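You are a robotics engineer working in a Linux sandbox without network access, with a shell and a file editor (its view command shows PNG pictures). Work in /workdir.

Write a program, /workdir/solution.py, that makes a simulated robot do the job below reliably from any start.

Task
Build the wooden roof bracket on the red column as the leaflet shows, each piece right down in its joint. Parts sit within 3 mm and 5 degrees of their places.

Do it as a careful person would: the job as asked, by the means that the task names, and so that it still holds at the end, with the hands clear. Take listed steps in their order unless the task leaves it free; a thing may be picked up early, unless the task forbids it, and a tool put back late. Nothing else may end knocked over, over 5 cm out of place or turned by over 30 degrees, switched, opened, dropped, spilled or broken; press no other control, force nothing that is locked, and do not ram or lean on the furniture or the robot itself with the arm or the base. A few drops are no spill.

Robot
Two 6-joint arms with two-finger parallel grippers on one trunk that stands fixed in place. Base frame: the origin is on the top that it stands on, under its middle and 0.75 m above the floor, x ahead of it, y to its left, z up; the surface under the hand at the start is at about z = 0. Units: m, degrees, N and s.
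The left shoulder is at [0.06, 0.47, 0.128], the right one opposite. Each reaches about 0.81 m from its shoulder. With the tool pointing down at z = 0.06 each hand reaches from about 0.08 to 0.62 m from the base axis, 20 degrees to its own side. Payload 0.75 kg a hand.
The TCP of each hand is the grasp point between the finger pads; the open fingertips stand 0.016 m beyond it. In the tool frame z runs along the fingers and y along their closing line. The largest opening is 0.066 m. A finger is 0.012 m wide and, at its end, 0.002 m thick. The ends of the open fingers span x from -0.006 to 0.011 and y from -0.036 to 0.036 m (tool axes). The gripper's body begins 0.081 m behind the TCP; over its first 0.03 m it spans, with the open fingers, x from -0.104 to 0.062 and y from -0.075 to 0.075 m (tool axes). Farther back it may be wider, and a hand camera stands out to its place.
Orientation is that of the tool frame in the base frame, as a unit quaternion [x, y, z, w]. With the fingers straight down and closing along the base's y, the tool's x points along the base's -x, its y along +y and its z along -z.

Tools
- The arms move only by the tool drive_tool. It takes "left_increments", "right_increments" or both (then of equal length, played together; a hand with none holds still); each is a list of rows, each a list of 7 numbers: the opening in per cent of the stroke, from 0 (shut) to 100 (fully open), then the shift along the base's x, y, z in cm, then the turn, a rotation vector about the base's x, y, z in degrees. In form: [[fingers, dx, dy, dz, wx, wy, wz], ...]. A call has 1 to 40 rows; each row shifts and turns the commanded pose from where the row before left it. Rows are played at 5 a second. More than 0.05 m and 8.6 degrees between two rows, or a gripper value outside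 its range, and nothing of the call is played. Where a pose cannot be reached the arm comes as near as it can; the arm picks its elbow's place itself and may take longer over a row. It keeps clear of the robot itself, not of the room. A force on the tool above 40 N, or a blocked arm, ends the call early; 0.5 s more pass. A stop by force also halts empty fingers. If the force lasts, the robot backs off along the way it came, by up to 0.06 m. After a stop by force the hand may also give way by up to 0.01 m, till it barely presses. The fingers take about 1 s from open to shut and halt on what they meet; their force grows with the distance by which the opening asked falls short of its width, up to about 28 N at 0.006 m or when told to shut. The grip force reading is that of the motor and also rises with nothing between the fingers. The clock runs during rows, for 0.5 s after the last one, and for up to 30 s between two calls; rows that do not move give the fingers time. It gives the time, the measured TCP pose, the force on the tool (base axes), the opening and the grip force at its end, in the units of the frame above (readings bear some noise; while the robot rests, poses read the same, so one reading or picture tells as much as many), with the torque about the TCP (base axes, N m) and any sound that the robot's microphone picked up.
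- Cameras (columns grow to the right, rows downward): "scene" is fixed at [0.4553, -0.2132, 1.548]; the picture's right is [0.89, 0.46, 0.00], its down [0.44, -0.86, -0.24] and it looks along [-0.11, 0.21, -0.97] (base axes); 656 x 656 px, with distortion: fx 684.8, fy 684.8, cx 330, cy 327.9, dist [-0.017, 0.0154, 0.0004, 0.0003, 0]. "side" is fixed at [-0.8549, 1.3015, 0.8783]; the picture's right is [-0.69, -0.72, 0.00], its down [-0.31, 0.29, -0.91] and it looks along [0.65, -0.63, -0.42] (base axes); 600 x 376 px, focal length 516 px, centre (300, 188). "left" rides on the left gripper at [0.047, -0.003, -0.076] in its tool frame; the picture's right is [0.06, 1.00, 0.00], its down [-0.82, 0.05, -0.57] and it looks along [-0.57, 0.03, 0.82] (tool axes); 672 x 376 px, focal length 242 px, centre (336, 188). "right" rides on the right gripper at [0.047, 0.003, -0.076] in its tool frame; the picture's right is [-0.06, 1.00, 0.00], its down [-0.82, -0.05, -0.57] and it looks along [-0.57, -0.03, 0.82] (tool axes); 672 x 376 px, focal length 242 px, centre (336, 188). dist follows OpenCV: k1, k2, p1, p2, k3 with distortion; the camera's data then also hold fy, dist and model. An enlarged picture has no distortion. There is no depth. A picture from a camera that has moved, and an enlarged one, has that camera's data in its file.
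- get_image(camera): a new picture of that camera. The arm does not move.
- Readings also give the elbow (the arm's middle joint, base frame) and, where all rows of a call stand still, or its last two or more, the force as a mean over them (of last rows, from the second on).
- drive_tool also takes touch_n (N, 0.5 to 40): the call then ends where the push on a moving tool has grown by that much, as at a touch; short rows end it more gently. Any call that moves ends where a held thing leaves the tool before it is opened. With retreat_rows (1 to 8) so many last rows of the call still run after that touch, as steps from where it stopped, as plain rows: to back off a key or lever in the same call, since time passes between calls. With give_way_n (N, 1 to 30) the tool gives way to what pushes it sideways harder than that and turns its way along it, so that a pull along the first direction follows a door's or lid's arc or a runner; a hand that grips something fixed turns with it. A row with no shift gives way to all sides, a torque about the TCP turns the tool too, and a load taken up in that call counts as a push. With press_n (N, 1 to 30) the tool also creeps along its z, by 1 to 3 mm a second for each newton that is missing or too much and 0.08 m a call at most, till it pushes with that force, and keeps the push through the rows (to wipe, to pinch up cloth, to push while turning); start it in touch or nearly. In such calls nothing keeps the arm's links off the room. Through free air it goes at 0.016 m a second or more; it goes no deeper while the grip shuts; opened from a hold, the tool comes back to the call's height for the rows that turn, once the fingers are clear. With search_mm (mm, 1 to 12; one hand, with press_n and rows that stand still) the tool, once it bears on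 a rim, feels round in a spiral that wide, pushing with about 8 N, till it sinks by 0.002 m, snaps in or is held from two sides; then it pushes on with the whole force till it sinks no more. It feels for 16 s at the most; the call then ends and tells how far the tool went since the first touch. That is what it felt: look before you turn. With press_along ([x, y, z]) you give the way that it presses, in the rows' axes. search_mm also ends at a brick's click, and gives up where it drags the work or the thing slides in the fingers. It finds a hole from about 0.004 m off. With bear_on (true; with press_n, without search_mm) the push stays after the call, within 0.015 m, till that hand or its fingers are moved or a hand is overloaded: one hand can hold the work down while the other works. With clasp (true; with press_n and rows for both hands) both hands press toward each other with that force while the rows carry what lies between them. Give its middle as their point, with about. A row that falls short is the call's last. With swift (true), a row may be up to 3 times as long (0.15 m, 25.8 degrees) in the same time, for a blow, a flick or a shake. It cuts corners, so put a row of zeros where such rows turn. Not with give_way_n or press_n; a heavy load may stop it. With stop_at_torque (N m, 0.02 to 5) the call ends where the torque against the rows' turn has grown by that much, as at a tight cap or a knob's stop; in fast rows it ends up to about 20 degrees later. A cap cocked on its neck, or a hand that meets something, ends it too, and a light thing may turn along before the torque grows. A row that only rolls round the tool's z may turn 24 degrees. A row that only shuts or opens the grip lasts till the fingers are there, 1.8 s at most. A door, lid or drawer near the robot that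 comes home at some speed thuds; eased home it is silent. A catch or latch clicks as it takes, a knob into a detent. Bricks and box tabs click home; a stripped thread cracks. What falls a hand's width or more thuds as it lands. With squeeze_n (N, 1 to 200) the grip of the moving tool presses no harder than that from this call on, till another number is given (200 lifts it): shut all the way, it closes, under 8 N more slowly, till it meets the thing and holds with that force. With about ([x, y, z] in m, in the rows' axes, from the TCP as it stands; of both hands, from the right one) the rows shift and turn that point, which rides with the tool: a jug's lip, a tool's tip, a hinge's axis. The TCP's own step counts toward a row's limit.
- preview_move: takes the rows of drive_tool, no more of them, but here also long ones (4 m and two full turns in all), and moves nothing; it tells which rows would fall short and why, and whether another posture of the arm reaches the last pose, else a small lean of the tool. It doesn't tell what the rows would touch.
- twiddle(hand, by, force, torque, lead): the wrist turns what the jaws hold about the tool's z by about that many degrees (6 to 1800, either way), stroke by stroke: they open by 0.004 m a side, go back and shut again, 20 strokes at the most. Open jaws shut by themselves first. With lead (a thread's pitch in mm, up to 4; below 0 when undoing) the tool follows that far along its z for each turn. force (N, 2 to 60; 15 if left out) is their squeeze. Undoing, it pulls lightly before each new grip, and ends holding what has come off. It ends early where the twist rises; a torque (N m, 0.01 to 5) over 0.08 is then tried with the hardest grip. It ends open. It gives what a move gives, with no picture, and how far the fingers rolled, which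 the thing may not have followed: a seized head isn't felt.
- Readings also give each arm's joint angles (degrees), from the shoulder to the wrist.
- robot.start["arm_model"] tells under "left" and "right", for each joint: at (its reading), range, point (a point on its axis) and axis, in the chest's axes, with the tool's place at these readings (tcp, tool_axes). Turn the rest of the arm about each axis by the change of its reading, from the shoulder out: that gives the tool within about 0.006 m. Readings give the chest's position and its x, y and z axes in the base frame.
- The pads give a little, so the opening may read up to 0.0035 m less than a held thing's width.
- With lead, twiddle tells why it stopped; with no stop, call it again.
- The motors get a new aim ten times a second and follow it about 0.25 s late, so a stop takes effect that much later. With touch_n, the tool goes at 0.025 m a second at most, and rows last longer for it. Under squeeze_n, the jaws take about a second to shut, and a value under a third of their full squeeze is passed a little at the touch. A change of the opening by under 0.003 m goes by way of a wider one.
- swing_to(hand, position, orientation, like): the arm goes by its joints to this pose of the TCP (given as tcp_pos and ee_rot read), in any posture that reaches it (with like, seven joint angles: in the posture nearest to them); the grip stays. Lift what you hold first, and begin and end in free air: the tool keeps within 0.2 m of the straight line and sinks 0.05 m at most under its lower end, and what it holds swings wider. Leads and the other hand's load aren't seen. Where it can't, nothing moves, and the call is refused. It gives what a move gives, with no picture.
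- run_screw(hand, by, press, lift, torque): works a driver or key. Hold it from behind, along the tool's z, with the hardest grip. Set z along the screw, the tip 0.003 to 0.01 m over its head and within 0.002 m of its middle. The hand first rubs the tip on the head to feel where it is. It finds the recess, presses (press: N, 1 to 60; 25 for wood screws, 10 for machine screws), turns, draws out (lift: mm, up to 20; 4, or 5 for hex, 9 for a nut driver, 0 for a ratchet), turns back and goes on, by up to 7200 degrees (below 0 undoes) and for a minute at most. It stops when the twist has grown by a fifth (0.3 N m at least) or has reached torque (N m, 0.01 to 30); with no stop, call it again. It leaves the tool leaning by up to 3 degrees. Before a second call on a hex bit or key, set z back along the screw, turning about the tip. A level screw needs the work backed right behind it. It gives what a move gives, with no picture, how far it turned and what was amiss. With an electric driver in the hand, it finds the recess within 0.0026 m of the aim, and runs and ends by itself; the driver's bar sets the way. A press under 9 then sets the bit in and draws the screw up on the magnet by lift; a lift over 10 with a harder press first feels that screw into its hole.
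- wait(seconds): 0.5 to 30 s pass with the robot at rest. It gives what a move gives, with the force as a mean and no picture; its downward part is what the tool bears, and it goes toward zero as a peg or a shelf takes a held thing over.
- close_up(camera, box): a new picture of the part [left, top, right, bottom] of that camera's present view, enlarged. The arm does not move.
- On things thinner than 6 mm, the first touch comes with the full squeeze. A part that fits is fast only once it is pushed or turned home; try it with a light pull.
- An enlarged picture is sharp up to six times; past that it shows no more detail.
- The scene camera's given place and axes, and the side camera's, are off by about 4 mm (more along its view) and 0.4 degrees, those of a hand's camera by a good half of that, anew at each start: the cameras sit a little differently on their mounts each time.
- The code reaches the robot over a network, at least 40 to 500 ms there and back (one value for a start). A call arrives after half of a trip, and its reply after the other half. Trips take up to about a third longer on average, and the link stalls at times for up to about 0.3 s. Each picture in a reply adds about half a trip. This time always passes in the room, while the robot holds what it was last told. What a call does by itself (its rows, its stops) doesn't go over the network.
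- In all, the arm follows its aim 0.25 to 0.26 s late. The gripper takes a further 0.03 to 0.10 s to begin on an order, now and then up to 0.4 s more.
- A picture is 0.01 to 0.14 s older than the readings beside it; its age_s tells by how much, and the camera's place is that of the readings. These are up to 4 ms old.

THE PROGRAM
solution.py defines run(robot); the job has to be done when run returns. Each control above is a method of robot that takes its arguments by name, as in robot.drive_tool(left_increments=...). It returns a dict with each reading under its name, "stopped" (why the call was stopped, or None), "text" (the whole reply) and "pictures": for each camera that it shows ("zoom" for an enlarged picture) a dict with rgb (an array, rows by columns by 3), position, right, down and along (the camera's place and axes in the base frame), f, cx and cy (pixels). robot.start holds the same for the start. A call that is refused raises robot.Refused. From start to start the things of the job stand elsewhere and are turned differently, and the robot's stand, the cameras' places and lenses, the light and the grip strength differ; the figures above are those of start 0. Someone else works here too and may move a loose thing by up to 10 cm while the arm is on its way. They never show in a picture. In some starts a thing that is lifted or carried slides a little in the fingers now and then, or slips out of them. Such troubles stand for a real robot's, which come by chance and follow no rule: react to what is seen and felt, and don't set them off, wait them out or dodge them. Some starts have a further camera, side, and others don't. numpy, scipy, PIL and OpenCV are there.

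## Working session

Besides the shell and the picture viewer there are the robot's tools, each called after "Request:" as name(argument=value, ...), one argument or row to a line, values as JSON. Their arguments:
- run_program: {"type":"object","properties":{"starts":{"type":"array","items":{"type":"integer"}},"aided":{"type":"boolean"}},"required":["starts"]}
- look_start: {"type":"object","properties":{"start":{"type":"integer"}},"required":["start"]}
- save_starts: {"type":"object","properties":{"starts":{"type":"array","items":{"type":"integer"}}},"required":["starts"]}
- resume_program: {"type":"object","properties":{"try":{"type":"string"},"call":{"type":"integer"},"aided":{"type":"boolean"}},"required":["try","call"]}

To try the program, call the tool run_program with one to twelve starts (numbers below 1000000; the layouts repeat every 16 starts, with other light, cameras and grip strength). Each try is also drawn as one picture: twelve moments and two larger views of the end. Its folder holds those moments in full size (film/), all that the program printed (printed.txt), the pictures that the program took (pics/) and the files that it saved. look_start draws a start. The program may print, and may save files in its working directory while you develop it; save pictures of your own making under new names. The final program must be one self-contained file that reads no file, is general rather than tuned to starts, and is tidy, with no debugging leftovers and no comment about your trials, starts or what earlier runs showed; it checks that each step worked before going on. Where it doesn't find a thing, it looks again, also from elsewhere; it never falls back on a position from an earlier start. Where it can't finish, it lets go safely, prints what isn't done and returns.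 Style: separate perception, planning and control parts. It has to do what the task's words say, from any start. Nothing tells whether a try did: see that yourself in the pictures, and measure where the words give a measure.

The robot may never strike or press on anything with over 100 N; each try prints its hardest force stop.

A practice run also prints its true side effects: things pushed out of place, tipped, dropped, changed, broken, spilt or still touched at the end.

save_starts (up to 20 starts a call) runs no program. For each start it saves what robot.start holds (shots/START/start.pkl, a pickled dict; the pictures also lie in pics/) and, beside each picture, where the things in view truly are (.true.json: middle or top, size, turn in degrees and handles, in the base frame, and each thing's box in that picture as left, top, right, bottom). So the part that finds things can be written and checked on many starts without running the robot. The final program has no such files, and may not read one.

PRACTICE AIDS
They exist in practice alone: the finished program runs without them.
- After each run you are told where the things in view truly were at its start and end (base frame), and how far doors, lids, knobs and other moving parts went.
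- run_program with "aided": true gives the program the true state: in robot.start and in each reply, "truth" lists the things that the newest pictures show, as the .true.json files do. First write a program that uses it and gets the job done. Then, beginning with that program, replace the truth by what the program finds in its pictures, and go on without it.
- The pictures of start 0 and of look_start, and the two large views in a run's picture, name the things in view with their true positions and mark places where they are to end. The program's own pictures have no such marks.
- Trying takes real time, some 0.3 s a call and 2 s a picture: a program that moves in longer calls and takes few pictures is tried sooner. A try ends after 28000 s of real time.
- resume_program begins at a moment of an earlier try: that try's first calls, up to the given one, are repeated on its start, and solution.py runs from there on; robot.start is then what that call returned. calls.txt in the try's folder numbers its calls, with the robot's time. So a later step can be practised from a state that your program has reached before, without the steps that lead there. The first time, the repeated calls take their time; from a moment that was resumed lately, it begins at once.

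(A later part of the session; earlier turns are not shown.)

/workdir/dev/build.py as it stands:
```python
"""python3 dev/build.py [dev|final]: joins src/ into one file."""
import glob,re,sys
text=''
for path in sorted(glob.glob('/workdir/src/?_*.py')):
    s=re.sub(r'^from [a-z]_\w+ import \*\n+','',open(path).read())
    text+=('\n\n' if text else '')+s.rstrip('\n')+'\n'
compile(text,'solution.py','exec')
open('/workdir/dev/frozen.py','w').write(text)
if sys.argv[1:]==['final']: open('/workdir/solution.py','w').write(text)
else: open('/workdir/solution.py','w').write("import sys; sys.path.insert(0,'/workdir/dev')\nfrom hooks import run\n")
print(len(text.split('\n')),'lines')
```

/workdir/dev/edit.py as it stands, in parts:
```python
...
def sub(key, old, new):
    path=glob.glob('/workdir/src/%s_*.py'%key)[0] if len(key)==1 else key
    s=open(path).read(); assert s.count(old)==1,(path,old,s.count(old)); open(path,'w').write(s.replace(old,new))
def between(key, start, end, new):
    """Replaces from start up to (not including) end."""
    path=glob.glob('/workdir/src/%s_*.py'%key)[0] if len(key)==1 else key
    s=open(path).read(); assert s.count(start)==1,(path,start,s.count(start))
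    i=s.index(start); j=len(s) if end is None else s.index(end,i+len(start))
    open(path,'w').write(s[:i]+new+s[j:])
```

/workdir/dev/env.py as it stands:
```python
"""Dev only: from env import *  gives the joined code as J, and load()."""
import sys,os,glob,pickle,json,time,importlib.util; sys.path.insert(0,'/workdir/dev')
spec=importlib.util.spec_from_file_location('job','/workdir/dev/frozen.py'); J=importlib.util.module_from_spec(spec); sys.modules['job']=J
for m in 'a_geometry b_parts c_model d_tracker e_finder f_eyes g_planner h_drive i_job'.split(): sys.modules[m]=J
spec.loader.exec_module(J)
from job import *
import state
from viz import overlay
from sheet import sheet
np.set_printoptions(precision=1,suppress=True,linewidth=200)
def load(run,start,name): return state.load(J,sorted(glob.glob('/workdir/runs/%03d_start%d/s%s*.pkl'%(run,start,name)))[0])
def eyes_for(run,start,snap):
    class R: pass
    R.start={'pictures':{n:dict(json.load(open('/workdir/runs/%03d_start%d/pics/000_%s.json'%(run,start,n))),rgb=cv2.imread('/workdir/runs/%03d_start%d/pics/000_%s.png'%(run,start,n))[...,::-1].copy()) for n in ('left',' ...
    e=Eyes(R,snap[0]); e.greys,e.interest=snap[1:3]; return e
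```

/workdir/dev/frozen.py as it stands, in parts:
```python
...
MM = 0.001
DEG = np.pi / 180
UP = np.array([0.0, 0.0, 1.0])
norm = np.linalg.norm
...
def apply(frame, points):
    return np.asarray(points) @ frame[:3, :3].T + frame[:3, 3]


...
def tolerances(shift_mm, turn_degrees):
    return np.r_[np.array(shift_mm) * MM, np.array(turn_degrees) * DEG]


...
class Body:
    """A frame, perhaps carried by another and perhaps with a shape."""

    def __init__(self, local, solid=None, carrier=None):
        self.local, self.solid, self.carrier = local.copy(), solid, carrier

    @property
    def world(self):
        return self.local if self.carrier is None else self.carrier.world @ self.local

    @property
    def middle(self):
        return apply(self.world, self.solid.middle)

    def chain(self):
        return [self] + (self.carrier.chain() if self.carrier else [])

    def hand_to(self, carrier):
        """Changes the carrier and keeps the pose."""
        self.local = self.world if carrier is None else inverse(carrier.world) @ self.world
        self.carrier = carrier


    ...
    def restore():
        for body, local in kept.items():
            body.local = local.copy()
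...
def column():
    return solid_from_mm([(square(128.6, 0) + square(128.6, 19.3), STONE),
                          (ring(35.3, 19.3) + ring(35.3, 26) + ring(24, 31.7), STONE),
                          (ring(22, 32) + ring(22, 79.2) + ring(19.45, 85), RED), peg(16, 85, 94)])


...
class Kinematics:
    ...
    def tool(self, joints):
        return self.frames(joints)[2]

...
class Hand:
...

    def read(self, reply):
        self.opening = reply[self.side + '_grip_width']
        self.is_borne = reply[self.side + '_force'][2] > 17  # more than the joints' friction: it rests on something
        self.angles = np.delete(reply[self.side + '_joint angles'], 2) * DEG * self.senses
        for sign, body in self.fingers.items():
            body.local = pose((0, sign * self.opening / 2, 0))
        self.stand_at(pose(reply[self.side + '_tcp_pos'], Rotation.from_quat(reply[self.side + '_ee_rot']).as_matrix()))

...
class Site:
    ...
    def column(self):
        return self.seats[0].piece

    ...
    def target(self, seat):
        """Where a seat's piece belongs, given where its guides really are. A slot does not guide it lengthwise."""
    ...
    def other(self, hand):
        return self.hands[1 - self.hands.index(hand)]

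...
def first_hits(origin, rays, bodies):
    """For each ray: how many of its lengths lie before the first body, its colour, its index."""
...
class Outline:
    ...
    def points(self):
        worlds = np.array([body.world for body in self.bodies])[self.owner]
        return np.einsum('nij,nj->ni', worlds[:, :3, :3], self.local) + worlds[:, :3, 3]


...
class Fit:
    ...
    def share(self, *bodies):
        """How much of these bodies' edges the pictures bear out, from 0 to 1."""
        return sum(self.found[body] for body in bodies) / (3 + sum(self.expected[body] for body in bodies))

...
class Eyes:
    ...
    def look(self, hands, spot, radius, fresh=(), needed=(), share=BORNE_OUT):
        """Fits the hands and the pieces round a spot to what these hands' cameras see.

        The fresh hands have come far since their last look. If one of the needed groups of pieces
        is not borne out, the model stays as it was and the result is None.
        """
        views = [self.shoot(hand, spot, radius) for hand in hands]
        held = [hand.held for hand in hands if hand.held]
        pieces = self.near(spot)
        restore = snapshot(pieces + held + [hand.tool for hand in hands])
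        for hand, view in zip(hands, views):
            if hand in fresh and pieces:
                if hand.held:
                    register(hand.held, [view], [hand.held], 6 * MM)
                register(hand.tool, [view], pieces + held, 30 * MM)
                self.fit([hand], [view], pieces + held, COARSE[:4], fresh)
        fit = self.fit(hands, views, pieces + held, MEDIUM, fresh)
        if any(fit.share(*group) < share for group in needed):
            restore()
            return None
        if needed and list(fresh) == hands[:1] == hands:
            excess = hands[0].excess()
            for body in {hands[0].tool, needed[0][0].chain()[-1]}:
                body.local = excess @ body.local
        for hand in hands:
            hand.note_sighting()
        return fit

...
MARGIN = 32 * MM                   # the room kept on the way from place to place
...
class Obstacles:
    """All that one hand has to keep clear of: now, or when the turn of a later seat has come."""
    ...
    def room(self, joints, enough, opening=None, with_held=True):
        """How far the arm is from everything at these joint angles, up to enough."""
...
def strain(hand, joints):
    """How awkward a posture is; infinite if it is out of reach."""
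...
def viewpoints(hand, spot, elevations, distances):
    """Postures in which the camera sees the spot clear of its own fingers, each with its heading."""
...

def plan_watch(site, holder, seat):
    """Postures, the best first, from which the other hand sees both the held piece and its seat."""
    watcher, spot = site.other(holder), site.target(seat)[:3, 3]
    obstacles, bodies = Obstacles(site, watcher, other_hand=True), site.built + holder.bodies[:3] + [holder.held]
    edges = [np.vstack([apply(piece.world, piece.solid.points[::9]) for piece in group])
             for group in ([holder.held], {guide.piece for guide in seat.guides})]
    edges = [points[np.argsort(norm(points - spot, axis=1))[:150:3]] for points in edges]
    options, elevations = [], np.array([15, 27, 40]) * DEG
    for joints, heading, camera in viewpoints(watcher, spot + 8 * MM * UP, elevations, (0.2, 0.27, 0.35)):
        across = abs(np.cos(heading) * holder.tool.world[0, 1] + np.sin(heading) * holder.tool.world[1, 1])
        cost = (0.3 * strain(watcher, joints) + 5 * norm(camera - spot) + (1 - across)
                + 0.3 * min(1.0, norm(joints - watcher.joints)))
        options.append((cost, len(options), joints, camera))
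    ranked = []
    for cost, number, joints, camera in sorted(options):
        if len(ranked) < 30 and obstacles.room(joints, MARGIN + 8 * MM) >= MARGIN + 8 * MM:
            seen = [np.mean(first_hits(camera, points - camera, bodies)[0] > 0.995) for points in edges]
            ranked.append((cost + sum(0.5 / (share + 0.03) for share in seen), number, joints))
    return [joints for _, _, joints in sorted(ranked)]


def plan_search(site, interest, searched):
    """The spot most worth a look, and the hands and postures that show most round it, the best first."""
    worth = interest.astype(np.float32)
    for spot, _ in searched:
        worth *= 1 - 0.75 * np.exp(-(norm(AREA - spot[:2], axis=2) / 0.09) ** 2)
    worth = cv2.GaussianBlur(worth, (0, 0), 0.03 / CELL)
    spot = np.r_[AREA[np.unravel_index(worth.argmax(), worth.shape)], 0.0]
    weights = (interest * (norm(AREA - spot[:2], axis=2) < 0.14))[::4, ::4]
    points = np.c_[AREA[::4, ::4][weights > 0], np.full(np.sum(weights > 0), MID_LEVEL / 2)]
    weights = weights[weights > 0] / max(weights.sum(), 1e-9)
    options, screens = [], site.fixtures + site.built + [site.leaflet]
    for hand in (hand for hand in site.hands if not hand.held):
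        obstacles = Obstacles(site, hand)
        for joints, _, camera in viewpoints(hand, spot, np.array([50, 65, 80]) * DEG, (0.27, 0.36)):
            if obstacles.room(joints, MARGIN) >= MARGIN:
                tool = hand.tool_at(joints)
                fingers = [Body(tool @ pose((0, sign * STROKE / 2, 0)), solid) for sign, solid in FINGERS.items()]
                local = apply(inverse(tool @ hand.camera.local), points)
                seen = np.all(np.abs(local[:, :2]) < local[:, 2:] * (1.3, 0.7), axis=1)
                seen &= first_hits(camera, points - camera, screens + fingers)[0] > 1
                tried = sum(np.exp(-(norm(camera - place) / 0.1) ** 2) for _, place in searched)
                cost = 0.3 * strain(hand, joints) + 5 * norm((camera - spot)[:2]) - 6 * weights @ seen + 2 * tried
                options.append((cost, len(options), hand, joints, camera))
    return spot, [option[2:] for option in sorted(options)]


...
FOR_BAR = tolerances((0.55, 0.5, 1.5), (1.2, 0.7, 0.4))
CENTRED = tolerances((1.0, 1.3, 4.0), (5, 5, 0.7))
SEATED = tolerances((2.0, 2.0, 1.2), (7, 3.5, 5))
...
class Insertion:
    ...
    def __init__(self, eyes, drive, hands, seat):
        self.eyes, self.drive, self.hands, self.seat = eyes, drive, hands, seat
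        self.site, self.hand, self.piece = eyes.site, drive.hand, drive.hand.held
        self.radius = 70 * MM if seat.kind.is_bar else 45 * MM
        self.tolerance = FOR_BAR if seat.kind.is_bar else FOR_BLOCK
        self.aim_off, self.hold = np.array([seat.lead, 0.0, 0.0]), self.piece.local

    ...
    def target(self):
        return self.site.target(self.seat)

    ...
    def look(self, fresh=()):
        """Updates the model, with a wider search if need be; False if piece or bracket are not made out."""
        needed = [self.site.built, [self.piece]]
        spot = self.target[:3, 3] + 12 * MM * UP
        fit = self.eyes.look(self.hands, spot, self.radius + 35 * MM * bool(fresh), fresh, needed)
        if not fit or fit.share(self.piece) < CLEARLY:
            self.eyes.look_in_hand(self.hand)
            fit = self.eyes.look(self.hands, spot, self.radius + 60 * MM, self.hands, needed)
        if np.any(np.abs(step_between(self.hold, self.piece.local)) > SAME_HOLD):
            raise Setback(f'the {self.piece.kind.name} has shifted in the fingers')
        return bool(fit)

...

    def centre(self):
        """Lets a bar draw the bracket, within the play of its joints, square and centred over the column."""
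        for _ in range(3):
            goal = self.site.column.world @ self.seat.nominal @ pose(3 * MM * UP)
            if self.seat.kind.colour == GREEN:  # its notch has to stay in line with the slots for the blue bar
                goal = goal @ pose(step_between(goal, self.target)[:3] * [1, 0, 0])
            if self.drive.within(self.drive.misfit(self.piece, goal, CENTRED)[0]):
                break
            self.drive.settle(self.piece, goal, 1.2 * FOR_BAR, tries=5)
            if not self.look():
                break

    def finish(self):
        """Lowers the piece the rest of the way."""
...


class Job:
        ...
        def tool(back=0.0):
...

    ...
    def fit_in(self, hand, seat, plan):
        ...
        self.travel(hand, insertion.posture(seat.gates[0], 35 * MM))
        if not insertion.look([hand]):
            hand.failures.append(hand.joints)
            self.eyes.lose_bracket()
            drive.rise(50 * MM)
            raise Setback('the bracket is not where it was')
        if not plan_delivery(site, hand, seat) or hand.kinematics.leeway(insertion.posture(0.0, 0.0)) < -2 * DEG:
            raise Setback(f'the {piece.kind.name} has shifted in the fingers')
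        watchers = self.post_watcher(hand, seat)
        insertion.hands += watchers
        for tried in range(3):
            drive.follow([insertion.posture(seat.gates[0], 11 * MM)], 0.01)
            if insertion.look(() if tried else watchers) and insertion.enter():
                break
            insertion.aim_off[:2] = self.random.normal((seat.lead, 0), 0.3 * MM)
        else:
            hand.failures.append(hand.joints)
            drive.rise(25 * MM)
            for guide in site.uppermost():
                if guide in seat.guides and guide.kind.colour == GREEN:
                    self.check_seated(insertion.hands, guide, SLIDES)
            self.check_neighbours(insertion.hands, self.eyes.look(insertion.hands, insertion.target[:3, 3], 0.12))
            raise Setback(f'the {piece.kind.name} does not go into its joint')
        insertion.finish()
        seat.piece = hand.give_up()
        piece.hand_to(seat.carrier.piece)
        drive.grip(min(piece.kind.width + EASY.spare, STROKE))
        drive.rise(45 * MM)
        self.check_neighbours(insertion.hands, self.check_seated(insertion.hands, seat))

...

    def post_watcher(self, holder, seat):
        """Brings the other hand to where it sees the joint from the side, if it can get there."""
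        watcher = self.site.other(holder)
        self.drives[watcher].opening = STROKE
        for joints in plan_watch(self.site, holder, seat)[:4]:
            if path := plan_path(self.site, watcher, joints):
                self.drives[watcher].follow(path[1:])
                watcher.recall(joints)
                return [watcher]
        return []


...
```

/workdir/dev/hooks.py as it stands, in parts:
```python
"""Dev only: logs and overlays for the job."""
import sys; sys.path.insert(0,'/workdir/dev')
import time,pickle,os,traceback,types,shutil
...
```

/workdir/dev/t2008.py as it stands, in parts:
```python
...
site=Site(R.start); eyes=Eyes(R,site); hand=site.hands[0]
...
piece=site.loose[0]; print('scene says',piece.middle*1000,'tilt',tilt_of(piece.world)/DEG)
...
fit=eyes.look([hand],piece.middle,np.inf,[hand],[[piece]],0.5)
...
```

View /tmp/a.png

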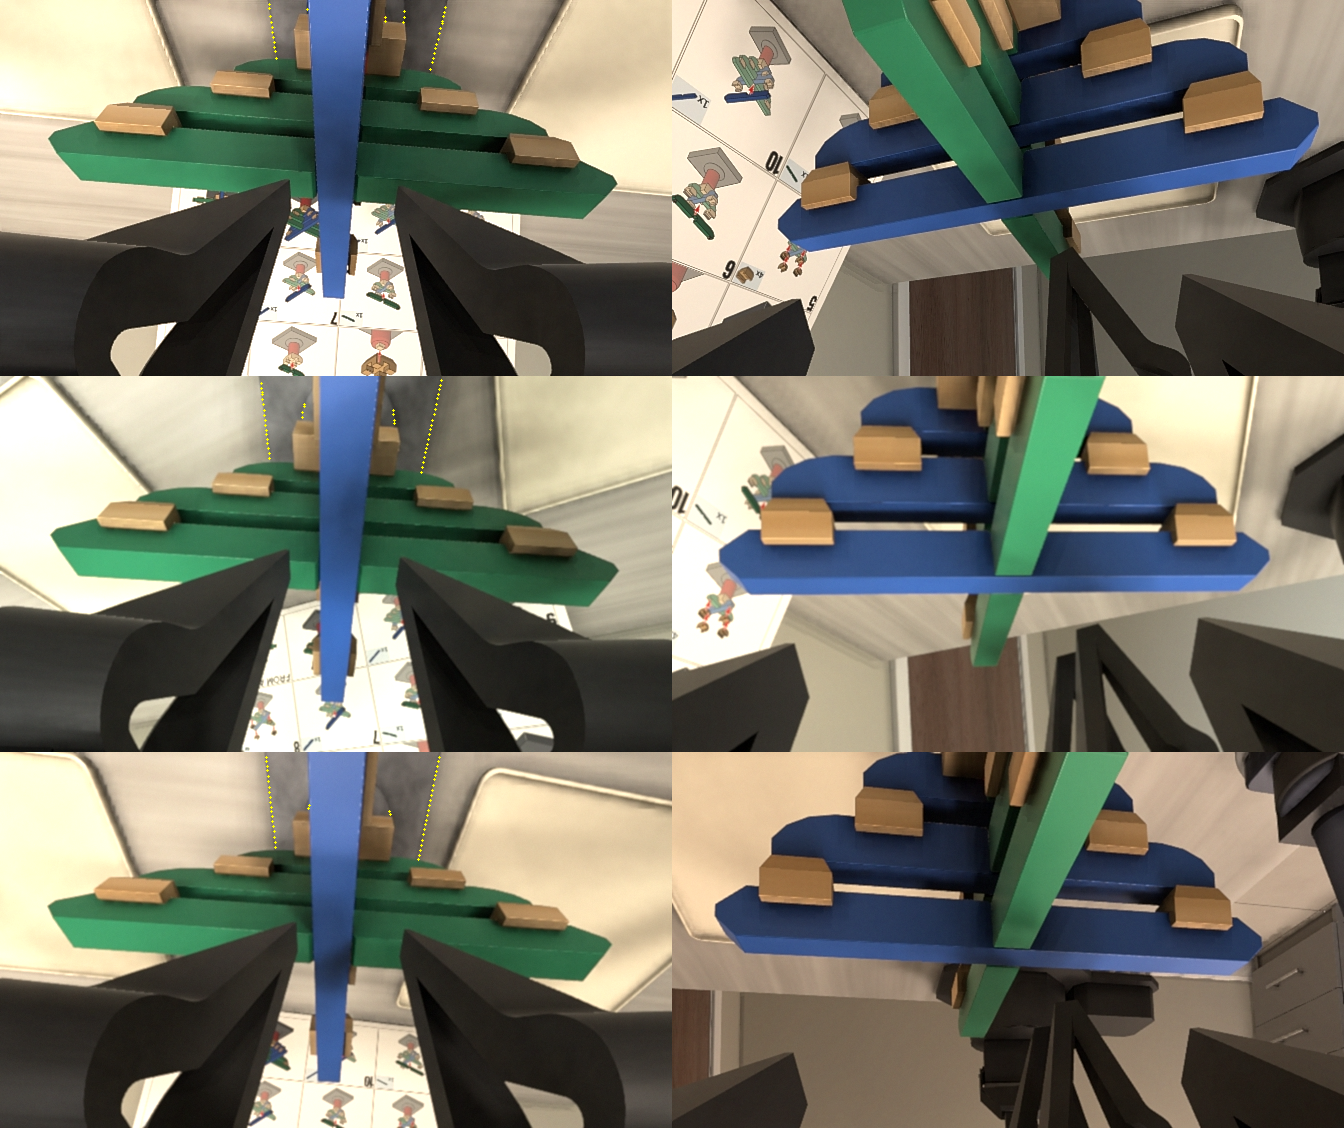

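```bash
cd /workdir && cat dev/edit.py | head -30 && grep -n "plan_watch\|post_watcher\|'centre'\|'finish'\|Insertion" dev/hooks.py && cat > /tmp/e.py <<'EOF'
import sys; sys.path.insert(0,'/workdir/dev')
from edit import *
sub('f','''        The fresh hands have come far since their last look. If one of the needed groups of pieces
        is not borne out, the model stays as it was and the result is None.
''','''        The fresh hands have come far since their last look. If one of the needed groups of pieces is not
        borne out, or only at a height where the hand cannot be, the model stays as it was and the result is None.
''')
sub('f','''        if any(fit.share(*group) < share for group in needed):
            restore()
            return None
''','''        if any(hand.is_astray for hand in hands) or any(fit.share(*group) < share for group in needed):
            restore()
            return None if needed else fit
''')
sub('c','''    def read(self, reply):
''','''    @property
    def is_astray(self):
        """Whether the tool's fitted height is farther from the reading than an arm can be off."""
        return abs(self.tool.local[2, 3] - self.reading[2, 3]) > 21 * MM

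    def read(self, reply):
''')
between('g','def plan_watch(site, holder, seat):','def plan_search(','''def plan_watch(site, holder, spot, groups, elevations, distances):
    """Postures, the best first, from which the other hand looks at a spot and sees much of each group of points."""
    watcher = site.other(holder)
    obstacles, bodies = Obstacles(site, watcher, other_hand=True), site.built + holder.bodies[:3] + [holder.held]
    options = []
    for joints, heading, camera in viewpoints(watcher, spot, np.array(elevations) * DEG, distances):
        across = abs(np.cos(heading) * holder.tool.world[0, 1] + np.sin(heading) * holder.tool.world[1, 1])
        cost = (0.3 * strain(watcher, joints) + 5 * norm(camera - spot) + (1 - across)
                + 0.3 * min(1.0, norm(joints - watcher.joints)))
        options.append((cost, len(options), joints, camera))
    ranked = []
    for cost, number, joints, camera in sorted(options):
        if len(ranked) < 30 and obstacles.room(joints, MARGIN + 8 * MM) >= MARGIN + 8 * MM:
            seen = [np.mean(first_hits(camera, points - camera, bodies)[0] > 0.995) for points in groups]
            ranked.append((cost + sum(0.5 / (share + 0.03) for share in seen), number, joints))
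    return [joints for _, _, joints in sorted(ranked)]


def edge_points(pieces):
    return np.vstack([apply(piece.world, piece.solid.points[::9]) for piece in pieces])


def plan_watch_joint(site, holder, seat):
    """From where the other hand sees both the held piece and its seat."""
    spot = site.target(seat)[:3, 3]
    groups = [edge_points([holder.held]), edge_points(guide.piece for guide in seat.guides)]
    groups = [points[np.argsort(norm(points - spot, axis=1))[:150:3]] for points in groups]
    return plan_watch(site, holder, spot + 8 * MM * UP, groups, (15, 27, 40), (0.2, 0.27, 0.35))


def plan_watch_base(site, holder):
    """From where the other hand sees both the column's base and the arms of the bracket."""
    groups = [edge_points([site.column]), edge_points(piece for piece in site.built if piece.kind.is_bar)[::6]]
    groups[0] = groups[0][groups[0][:, 2] < 20 * MM][::3]
    return plan_watch(site, holder, site.column.middle, groups, (38, 48), (0.34, 0.4))


''')
sub('i','''        self.radius = 70 * MM if seat.kind.is_bar else 45 * MM
''','''        self.focus = 12 * MM * UP  # where the cameras look, from the seat
        self.radius = 70 * MM if seat.kind.is_bar else 45 * MM
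''')
sub('i','''        spot = self.target[:3, 3] + 12 * MM * UP
''','''        spot = self.target[:3, 3] + self.focus
''')
sub('i','''    def centre(self):
''','''    def take_in_base(self):
        """From now on the looks take in the column's base, which shows how the whole bracket is turned."""
        self.focus, self.radius = (80 * MM - self.target[2, 3]) * UP, 125 * MM
        self.look(self.hands)

    def centre(self):
''')
sub('i','''        watchers = self.post_watcher(hand, seat)
''','''        watchers = self.post_watcher(hand, plan_watch_joint(site, hand, seat))
''')
sub('i','''        insertion.finish()
''','''        if seat is site.seats[-1] and self.post_watcher(hand, plan_watch_base(site, hand)):
            insertion.hands = [hand, site.other(hand)]
            insertion.take_in_base()
        insertion.finish()
''')
sub('i','''    def post_watcher(self, holder, seat):
        """Brings the other hand to where it sees the joint from the side, if it can get there."""
''','''    def post_watcher(self, holder, postures):
        """Brings the other hand to the first of these postures that it can get to, if any."""
''')
sub('i','plan_watch(self.site, holder, seat)[:4]','postures[:4]')
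sub('i','CENTRED = tolerances((1.0, 1.3, 4.0), (5, 5, 0.7))','CENTRED = tolerances((0.9, 1.0, 4.0), (5, 5, 0.5))')
EOF
python3 /tmp/e.py && python3 dev/build.py && cd dev && python3 t2008.py 2>&1 | tail -3 && sed -n 1,200p hooks.py | cut -c1-220 | sed -n '36,62p;76,130p'
```

```text
import glob
def sub(key, old, new):
    path=glob.glob('/workdir/src/%s_*.py'%key)[0] if len(key)==1 else key
    s=open(path).read(); assert s.count(old)==1,(path,old,s.count(old)); open(path,'w').write(s.replace(old,new))
def between(key, start, end, new):
    """Replaces from start up to (not including) end."""
    path=glob.glob('/workdir/src/%s_*.py'%key)[0] if len(key)==1 else key
    s=open(path).read(); assert s.count(start)==1,(path,start,s.count(start))
    i=s.index(start); j=len(s) if end is None else s.index(end,i+len(start))
    open(path,'w').write(s[:i]+new+s[j:])
76:    sheet([im],1,'v%03d_find.jpg'%N[0]); log(' v%d FOUND'%N[0],len(S.loose),'missing',{k.name:v for k,v in S.missing().items()},'tilted',[(p.kind.name,round(tilt_of(p.world)/DEG)) for p in S.loose if tilt_of(p.world)>.1],'TRUE',[(t['name'],np.round(np.array(t['centre'])*1000).astype(int).tolist(),t['tilt']) for t in CTX.get('truth',[]) if t.get('tilt',0)>5 or (t['centre'][2]>.025 and t['centre'][2]<.1 and 'col' not in t['name'])])
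2585 lines
scene says [300.1 474.2  10.7] tilt 89.01749869032164
look None drift [0. 0. 0.] twist [0. 0. 0.] piece [300.1 474.2  10.7] 89.01749869032164
turned True drift [ 0.5  1.5 -0.8] [298.3 470.   13.1] 2.1058039994082036
        if after: after(r,*a,**k)
        return r
    setattr(cls,name,g)
def save(tag,fit):
    N[0]+=1; bodies=[b for b in fit.expected]
    if bodies and fit.views: sheet([overlay(v,bodies,gain=1.2) for v in fit.views],len(fit.views),'v%03d_%s.jpg'%(N[0],tag))
    return N[0]
def after_fit(fit,*a,**k): CTX['fit']=fit
wrap_(Eyes,'fit',after_fit)
def after_look(fit,eyes,hands,spot,radius,fresh=(),needed=(),share=None,unsure=None):
    failed=fit is None; fit=fit or CTX['fit']
    S=eyes.site; n=save('look',fit); txt=' FAILED' if failed else ''
    for h in hands:
        if h in fresh: txt+=' %s d%s t%s'%(h.side[0],np.round(h.drift/MM).astype(int),np.round(h.twist/DEG).astype(int))
        if h.held:
            txt+=' held %.2f'%fit.share(h.held); c=step_between(CTX.get('hold',h.held.local),h.held.local)/U; CTX['hold']=h.held.local
            if np.abs(c).max()>2.5 and np.abs(c).max()<80: txt+=' MOVED %s'%c
    b=[p for p in S.built if p in fit.expected]; l=[p for p in S.loose if p in fit.expected]
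    if l and not S.held and unsure is None: txt+=' loose %.2f'%fit.share(min(l,key=lambda p:norm(p.middle-spot)))
    if b: txt+=' built %.2f'%fit.share(*b)
    if S.held and S.empty and S.column and norm(S.held[0].middle-S.column.middle)<.3:
        e=step_between(S.target(S.empty[0]),S.held[0].world)/U; txt+=' ERR %s'%e
    if unsure is not None:
        for s in S.seats:
            if s.piece is unsure: txt+=' SEAT %s %.2f'%(step_between(S.target(s),unsure.world)/U,fit.share(unsure))
        txt+=' each '+' '.join('%d/%d'%(fit.found[p],fit.expected[p]) for p in S.built)
    if len(S.built)>1 and b: txt+=' L%s'%(step_between(S.seats[1].home,S.seats[1].piece.local)[3:]/DEG)
    sheet([im],1,'v%03d_find.jpg'%N[0]); log(' v%d FOUND'%N[0],len(S.loose),'missing',{k.name:v for k,v in S.missing().items()},'tilted',[(p.kind.name,round(tilt_of(p.world)/DEG)) for p in S.loose if tilt_of(p.world)>.1]
    sheet([np.dstack([S.rough*255,np.clip(eyes.interest*100,0,255),0*S.rough]).astype(np.uint8)],1,'v%03d_map.png'%N[0])
wrap_(Eyes,'take_in',after_take)
wrap_(Job,'pick',None,lambda j,p:log('PICK',p.hand.side,p.piece.kind.name,p.piece.middle*1000,'cost %.1f'%p.cost,'tool z',p.hold[:3,2]/DEG,'pad',apply(p.hold,PAD)/MM,'manner',MANNERS.index(p.manner),'t %.0f'%CTX['t']) if
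wrap_(Job,'put_down',lambda r,j,h,p:log(' down at',j.site.loose[-1].middle*1000),lambda j,h,p:log('PUT',h.side))
wrap_(Job,'hand_over',None,lambda j,h,p:log('HANDOVER',h.side,p.frame[:3,3]*1000,'cost %.1f'%p.cost,'pad',apply(p.hold,PAD)/MM,'z',p.hold[:3,2]/DEG))
wrap_(Job,'fit_in',None,lambda j,h,s,p:log('FIT',h.side,j.site.seats.index(s),s.kind.name,p.frame[:3,3]*1000,'cost %.1f'%p.cost))
wrap_(Job,'travel',lambda r,j,h,g,*a,**k:log(' travel',h.side,'off',(h.reading[:3,3]-h.kinematics.tool(g)[:3,3])/MM))
def b_settle(d,*a,**k): CTX['c']=CALLS[0]
def a_settle(r,d,body,goal,tol,on_arc=False,tries=0):
    if CALLS[0]>CTX['c']: log(' settle',CALLS[0]-CTX['c'],r,d.misfit(body,goal,tol,on_arc)[0])
wrap_(Drive,'settle',a_settle,b_settle)
wrap_(Drive,'sink',lambda r,d,b,l,*a:log(' sink',CALLS[0]-CTX['c'],r,'%.1f'%((b.world[2,3]-l)/MM)),b_settle)
import state
def keep(tag,*more):
    j=CTX['job']; state.dump(J,'s%04d_%s.pkl'%(CALLS[0],tag),(j.site,j.eyes.greys,j.eyes.interest,{h.side:(d.friction,d.aim,d.command,d.opening) for h,d in j.drives.items()})+more)
wrap_(Job,'advance',None,lambda j:keep('advance'))
wrap_(Eyes,'take_in',None,lambda e,v,s:keep('take',v,s))
wrap_(Eyes,'shoot',lambda v,e,h,*a:keep('shot'+h.side[0],v))
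_init=Setback.__init__
def init(self,*a): _init(self,*a); log('SETBACK',*a)
Setback.__init__=init
START=int(os.getcwd().rsplit('start',1)[1]) if 'start' in os.getcwd() else 0
if 500<=START<1000:
    RND=np.random.default_rng(START); _follow=Drive.follow; _travel=Job.travel
    def travel(j,h,*a,**k):
        CTX['drop']=bool(h.held) and RND.random()<(.28 if START<700 else .2)
        try: return _travel(j,h,*a,**k)
        finally: CTX['drop']=False
    def follow(d,path,stride=.03):
        if CTX.get('drop') and d.hand.held:
            route=[d.hand.joints,*path]; ls=np.cumsum([0]+[length_of(a,b) for a,b in zip(route,route[1:])]); at=(RND.uniform(.02,.85) if START<700 else RND.uniform(.7,.999))*ls[-1]; i=np.searchsorted(ls,at)
            _follow(d,route[1:i]+[route[i-1]+(route[i]-route[i-1])*(at-ls[i-1])/(ls[i]-ls[i-1])],stride)
            log('CHAOS drop',d.hand.held.kind.name,d.hand.held.middle*1000); CTX['drop']=False; CTX['dropped']=d.hand.held.kind.name
            d.grip(STROKE); d.grip(0.0)
        _follow(d,path,stride)
    Job.travel=travel; Drive.follow=follow
def run(robot):
    job=CTX['job']=Job(Counting(robot))
    try: job.build()
    except Exception: log(traceback.format_exc()[-1200:]); print(traceback.format_exc()[-150:])
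    pickle.dump(TRUTH,open('truth.pkl','wb')); pickle.dump((MOVES,LOOKS),open('moves.pkl','wb')); log('END cpu',time.process_time(),'built',len(job.site.built)-1,'t',CTX['t']); print('built',len(job.site.built)-1,'calls'
```

Request:
run_program(
  starts=[101,111,99,102,98,107],
  aided=true,
)

```text
start 101: the program ran to its end; ended at 991 s after 636 calls; force stops 0; side effects: none; picture: runs/044_start101/film.png
truly, at the start (base frame, m): model column middle [0.342, -0.007, 0.047], turned -87.0 degrees; large block middle [0.142, -0.091, 0.017], turned -147.0 degrees; short green arm middle [0.423, 0.265, 0.018], turned 161.0 degrees; short blue arm middle [0.289, 0.116, 0.014], turned -167.0 degrees; small block middle [0.336, -0.307, 0.014], turned 61.0 degrees; small block middle [0.126, -0.176, 0.01], turned 45.0 degrees; small block middle [0.547, -0.352, 0.01], turned 56.0 degrees; small block middle [0.516, -0.27, 0.01], turned 9.0 degrees; long green arm middle [0.375, 0.521, 0.014], turned -178.0 degrees; long blue arm middle [0.355, 0.41, 0.018], turned 0.0 degrees; small block middle [0.357, -0.12, 0.01], turned 109.0 degrees; small block middle [0.318, -0.225, 0.014], turned 135.0 degrees; small block middle [0.205, -0.419, 0.01], turned -175.0 degrees; small block middle [0.456, -0.024, 0.01], turned -146.0 degrees; green beam middle [0.165, 0.211, 0.011], turned -79.0 degrees; blue beam middle [0.361, 0.358, 0.015], turned 172.0 degrees
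truly, at the end (base frame, m): model column middle [0.342, -0.007, 0.047], turned -87.0 degrees; large block middle [0.342, -0.007, 0.102], turned -177.0 degrees; short green arm middle [0.342, -0.006, 0.12], turned 93.0 degrees; short blue arm middle [0.342, -0.006, 0.12], turned -177.0 degrees; small block middle [0.393, -0.004, 0.138], turned 3.0 degrees; small block middle [0.291, -0.008, 0.138], turned 3.0 degrees; small block middle [0.338, 0.084, 0.172], turned 93.0 degrees; small block middle [0.431, -0.002, 0.172], turned 3.0 degrees; long green arm middle [0.342, -0.005, 0.154], turned 93.0 degrees; long blue arm middle [0.342, -0.006, 0.154], turned 3.0 degrees; small block middle [0.345, -0.057, 0.138], turned 93.0 degrees; small block middle [0.34, 0.045, 0.138], turned 93.0 degrees; small block middle [0.253, -0.01, 0.172], turned 3.0 degrees; small block middle [0.346, -0.094, 0.172], turned -87.0 degrees; green beam middle [0.342, -0.007, 0.185], turned -87.0 degrees; blue beam middle [0.342, -0.006, 0.185], turned -177.0 degrees
The bracket is built.
built 15 calls 636 real s 1196

start 111: the program ran to its end; ended at 1024 s after 666 calls; force stops 0; side effects: none; picture: runs/044_start111/film.png
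truly, at the start (base frame, m): model column middle [0.343, 0.135, 0.047], turned -25.0 degrees; large block middle [0.157, -0.165, 0.017], turned 86.0 degrees; short green arm middle [0.357, 0.462, 0.018], turned -172.0 degrees; short blue arm middle [0.365, 0.327, 0.018], turned 173.0 degrees; small block middle [0.492, -0.369, 0.01], turned 157.0 degrees; small block middle [0.197, 0.017, 0.01], turned -9.0 degrees; small block middle [0.369, -0.364, 0.01], turned 76.0 degrees; small block middle [0.334, -0.045, 0.01], turned -69.0 degrees; long green arm middle [0.384, 0.617, 0.014], turned -164.0 degrees; long blue arm middle [0.347, 0.508, 0.018], turned -1.0 degrees; small block middle [0.255, -0.274, 0.014], turned -13.0 degrees; small block middle [0.148, -0.317, 0.01], turned -71.0 degrees; small block middle [0.526, -0.222, 0.01], turned 101.0 degrees; small block middle [0.18, 0.116, 0.01], turned 62.0 degrees; green beam middle [0.344, 0.278, 0.015], turned -1.0 degrees; blue beam middle [0.346, 0.416, 0.015], turned -1.0 degrees
truly, at the end (base frame, m): model column middle [0.343, 0.135, 0.047], turned -25.0 degrees; large block middle [0.343, 0.135, 0.102], turned 156.0 degrees; short green arm middle [0.343, 0.135, 0.12], turned 66.0 degrees; short blue arm middle [0.343, 0.135, 0.12], turned 156.0 degrees; small block middle [0.424, 0.099, 0.172], turned -24.0 degrees; small block middle [0.365, 0.181, 0.138], turned -115.0 degrees; small block middle [0.297, 0.156, 0.138], turned -24.0 degrees; small block middle [0.39, 0.114, 0.138], turned -24.0 degrees; long green arm middle [0.343, 0.135, 0.154], turned 65.0 degrees; long blue arm middle [0.343, 0.135, 0.154], turned -24.0 degrees; small block middle [0.306, 0.054, 0.172], turned 65.0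 degrees; small block middle [0.38, 0.216, 0.172], turned -115.0 degrees; small block middle [0.262, 0.173, 0.172], turned 156.0 degrees; small block middle [0.322, 0.088, 0.138], turned 65.0 degrees; green beam middle [0.343, 0.136, 0.185], turned -115.0 degrees; blue beam middle [0.343, 0.136, 0.185], turned -24.0 degrees
Setback: the small block has shifted in the fingers.
The bracket is built.
built 15 calls 666 real s 1276

start 99: the program ran to its end; ended at 850 s after 641 calls; force stops 0; side effects: none; picture: runs/044_start99/film.png
truly, at the start (base frame, m): model column middle [0.193, -0.005, 0.047], turned 2.0 degrees; large block middle [0.084, -0.277, 0.017], turned 52.0 degrees; short green arm middle [0.296, 0.308, 0.018], turned -3.0 degrees; short blue arm middle [0.219, 0.181, 0.018], turned -13.0 degrees; small block middle [0.34, -0.035, 0.01], turned -6.0 degrees; small block middle [0.541, -0.303, 0.01], turned 20.0 degrees; small block middle [0.414, -0.049, 0.01], turned -7.0 degrees; small block middle [0.353, -0.429, 0.014], turned 24.0 degrees; long green arm middle [0.291, 0.217, 0.018], turned -3.0 degrees; long blue arm middle [0.298, 0.354, 0.018], turned -3.0 degrees; small block middle [0.175, -0.551, 0.01], turned -150.0 degrees; small block middle [0.097, -0.132, 0.01], turned -57.0 degrees; small block middle [0.197, -0.148, 0.01], turned -95.0 degrees; small block middle [0.328, -0.087, 0.01], turned 88.0 degrees; green beam middle [0.286, 0.125, 0.015], turned -3.0 degrees; blue beam middle [0.293, 0.263, 0.015], turned -3.0 degrees
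truly, at the end (base frame, m): model column middle [0.193, -0.005, 0.047], turned 2.0 degrees; large block middle [0.193, -0.005, 0.102], turned 3.0 degrees; short green arm middle [0.193, -0.005, 0.12], turned -88.0 degrees; short blue arm middle [0.193, -0.005, 0.12], turned 2.0 degrees; small block middle [0.142, -0.007, 0.138], turned 2.0 degrees; small block middle [0.282, -0.003, 0.172], turned 2.0 degrees; small block middle [0.196, -0.095, 0.172], turned 92.0 degrees; small block middle [0.19, 0.083, 0.172], turned 92.0 degrees; long green arm middle [0.193, -0.006, 0.154], turned 92.0 degrees; long blue arm middle [0.193, -0.005, 0.154], turned 2.0 degrees; small block middle [0.104, -0.008, 0.172], turned 2.0 degrees; small block middle [0.195, -0.056, 0.138], turned -88.0 degrees; small block middle [0.191, 0.046, 0.138], turned -88.0 degrees; small block middle [0.244, -0.004, 0.138], turned 2.0 degrees; green beam middle [0.194, -0.006, 0.185], turned -88.0 degrees; blue beam middle [0.194, -0.005, 0.185], turned 2.0 degrees
Setback: the right arm was stopped: stopped in row 5 (right hand): the held thing left the tool; the commanded pose is now the measured one.
Setback: the short blue arm lies on another face than it seemed to.
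Setback: the short blue arm is not where it was.
Setback: the small block has shifted in the fingers.
The bracket is built.
built 15 calls 641 real s 1140

start 102: the program ran to its end; ended at 835 s after 668 calls; force stops 0; side effects: none; picture: runs/044_start102/film.png
truly, at the start (base frame, m): model column middle [0.305, -0.022, 0.047], turned 19.0 degrees; large block middle [0.282, -0.348, 0.021], turned 3.0 degrees; short green arm middle [0.288, 0.105, 0.014], turned 172.0 degrees; short blue arm middle [0.355, 0.226, 0.018], turned 0.0 degrees; small block middle [0.375, -0.335, 0.014], turned -50.0 degrees; small block middle [0.186, -0.068, 0.01], turned 176.0 degrees; small block middle [0.24, -0.233, 0.014], turned 100.0 degrees; small block middle [0.181, -0.281, 0.01], turned -175.0 degrees; long green arm middle [0.428, 0.017, 0.014], turned -100.0 degrees; long blue arm middle [0.357, 0.503, 0.014], turned -30.0 degrees; small block middle [0.328, -0.477, 0.01], turned -7.0 degrees; small block middle [0.091, -0.126, 0.01], turned -43.0 degrees; small block middle [0.209, -0.495, 0.01], turned 128.0 degrees; small block middle [0.6, -0.315, 0.01], turned 7.0 degrees; green beam middle [0.355, 0.18, 0.015], turned 0.0 degrees; blue beam middle [0.345, 0.357, 0.015], turned -176.0 degrees
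truly, at the end (base frame, m): model column middle [0.305, -0.022, 0.047], turned 19.0 degrees; large block middle [0.305, -0.022, 0.102], turned 19.0 degrees; short green arm middle [0.304, -0.021, 0.12], turned 109.0 degrees; short blue arm middle [0.304, -0.022, 0.12], turned 19.0 degrees; small block middle [0.275, 0.063, 0.172], turned 109.0 degrees; small block middle [0.321, -0.069, 0.138], turned -71.0 degrees; small block middle [0.288, 0.027, 0.138], turned 109.0 degrees; small block middle [0.333, -0.105, 0.172], turned -71.0 degrees; long green arm middle [0.304, -0.021, 0.154], turned -71.0 degrees; long blue arm middle [0.304, -0.021, 0.154], turned -161.0 degrees; small block middle [0.256, -0.038, 0.138], turned 19.0 degrees; small block middle [0.353, -0.005, 0.138], turned -161.0 degrees; small block middle [0.22, -0.051, 0.172], turned 19.0 degrees; small block middle [0.388, 0.007, 0.172], turned 19.0 degrees; green beam middle [0.304, -0.021, 0.185], turned 109.0 degrees; blue beam middle [0.305, -0.022, 0.185], turned 19.0 degrees
Setback: the right arm was stopped: out of reach.
The bracket is built.
built 15 calls 668 real s 1089

start 98: the program ran to its end; ended at 971 s after 600 calls; force stops 0; side effects: none; picture: runs/044_start98/film.png
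truly, at the start (base frame, m): model column middle [0.328, -0.041, 0.047], turned -94.0 degrees; large block middle [0.28, -0.224, 0.021], turned -122.0 degrees; short green arm middle [0.355, 0.364, 0.018], turned 0.0 degrees; short blue arm middle [0.359, 0.521, 0.014], turned -171.0 degrees; small block middle [0.167, -0.266, 0.01], turned 51.0 degrees; small block middle [0.444, -0.443, 0.01], turned -156.0 degrees; small block middle [0.541, -0.299, 0.01], turned 70.0 degrees; small block middle [0.06, -0.083, 0.01], turned 154.0 degrees; long green arm middle [0.345, 0.218, 0.018], turned 2.0 degrees; long blue arm middle [0.355, 0.41, 0.018], turned 0.0 degrees; small block middle [0.49, -0.362, 0.01], turned -112.0 degrees; small block middle [0.439, -0.217, 0.014], turned 130.0 degrees; small block middle [0.386, -0.277, 0.014], turned 48.0 degrees; small block middle [0.431, -0.124, 0.01], turned -172.0 degrees; green beam middle [0.187, 0.135, 0.011], turned -20.0 degrees; blue beam middle [0.355, 0.318, 0.015], turned 0.0 degrees
truly, at the end (base frame, m): model column middle [0.328, -0.041, 0.047], turned -94.0 degrees; large block middle [0.328, -0.041, 0.102], turned -93.0 degrees; short green arm middle [0.328, -0.041, 0.12], turned -93.0 degrees; short blue arm middle [0.328, -0.041, 0.12], turned 177.0 degrees; small block middle [0.277, -0.038, 0.138], turned -3.0 degrees; small block middle [0.416, -0.046, 0.172], turned 177.0 degrees; small block middle [0.333, 0.048, 0.172], turned 87.0 degrees; small block middle [0.322, -0.13, 0.172], turned 87.0 degrees; long green arm middle [0.327, -0.041, 0.154], turned -93.0 degrees; long blue arm middle [0.327, -0.041, 0.154], turned -3.0 degrees; small block middle [0.238, -0.035, 0.172], turned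 -3.0 degrees; small block middle [0.331, 0.01, 0.138], turned -93.0 degrees; small block middle [0.379, -0.044, 0.138], turned -3.0 degrees; small block middle [0.325, -0.091, 0.138], turned 87.0 degrees; green beam middle [0.328, -0.04, 0.185], turned -93.0 degrees; blue beam middle [0.328, -0.04, 0.185], turned -3.0 degrees
Setback: the blue beam has slipped out.
Setback: the blue beam is not where it was.
Setback: the blue beam lies on another face than it seemed to.
The bracket is built.
built 15 calls 600 real s 1204

start 107: the program ran to its end; ended at 1021 s after 623 calls; force stops 0; side effects: none; picture: runs/044_start107/film.png
truly, at the start (base frame, m): model column middle [0.326, 0.2, 0.047], turned -89.0 degrees; large block middle [0.46, 0.188, 0.017], turned 37.0 degrees; short green arm middle [0.284, 0.618, 0.018], turned -25.0 degrees; short blue arm middle [0.39, 0.442, 0.018], turned -4.0 degrees; small block middle [0.345, -0.161, 0.014], turned -14.0 degrees; small block middle [0.163, -0.021, 0.01], turned 95.0 degrees; small block middle [0.131, -0.279, 0.01], turned 126.0 degrees; small block middle [0.257, -0.28, 0.01], turned -180.0 degrees; long green arm middle [0.325, 0.483, 0.018], turned 2.0 degrees; long blue arm middle [0.31, 0.725, 0.014], turned -165.0 degrees; small block middle [0.369, -0.316, 0.01], turned 110.0 degrees; small block middle [0.646, -0.104, 0.01], turned 40.0 degrees; small block middle [0.202, 0.179, 0.01], turned -94.0 degrees; small block middle [0.361, 0.102, 0.01], turned -179.0 degrees; green beam middle [0.248, 0.314, 0.011], turned -180.0 degrees; blue beam middle [0.323, 0.529, 0.015], turned 2.0 degrees
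truly, at the end (base frame, m): model column middle [0.326, 0.2, 0.047], turned -89.0 degrees; large block middle [0.326, 0.2, 0.102], turned 1.0 degrees; short green arm middle [0.326, 0.199, 0.12], turned 91.0 degrees; short blue arm middle [0.326, 0.2, 0.12], turned 1.0 degrees; small block middle [0.275, 0.198, 0.138], turned 2.0 degrees; small block middle [0.376, 0.201, 0.138], turned -178.0 degrees; small block middle [0.324, 0.288, 0.172], turned 91.0 degrees; small block middle [0.328, 0.11, 0.172], turned -89.0 degrees; long green arm middle [0.326, 0.199, 0.154], turned -89.0 degrees; long blue arm middle [0.326, 0.199, 0.154], turned -178.0 degrees; small block middle [0.415, 0.202, 0.172], turned -178.0 degrees; small block middle [0.237, 0.197, 0.172], turned -178.0 degrees; small block middle [0.327, 0.148, 0.138], turned -89.0 degrees; small block middle [0.325, 0.25, 0.138], turned 91.0 degrees; green beam middle [0.326, 0.2, 0.185], turned 91.0 degrees; blue beam middle [0.325, 0.2, 0.185], turned 2.0 degrees
Setback: the small block is not where it was.
Setback: the left arm was stopped: stopped in row 6 (left hand): the held thing left the tool; the commanded pose is now the measured one.
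The bracket is built.
built 15 calls 623 real s 1234
```

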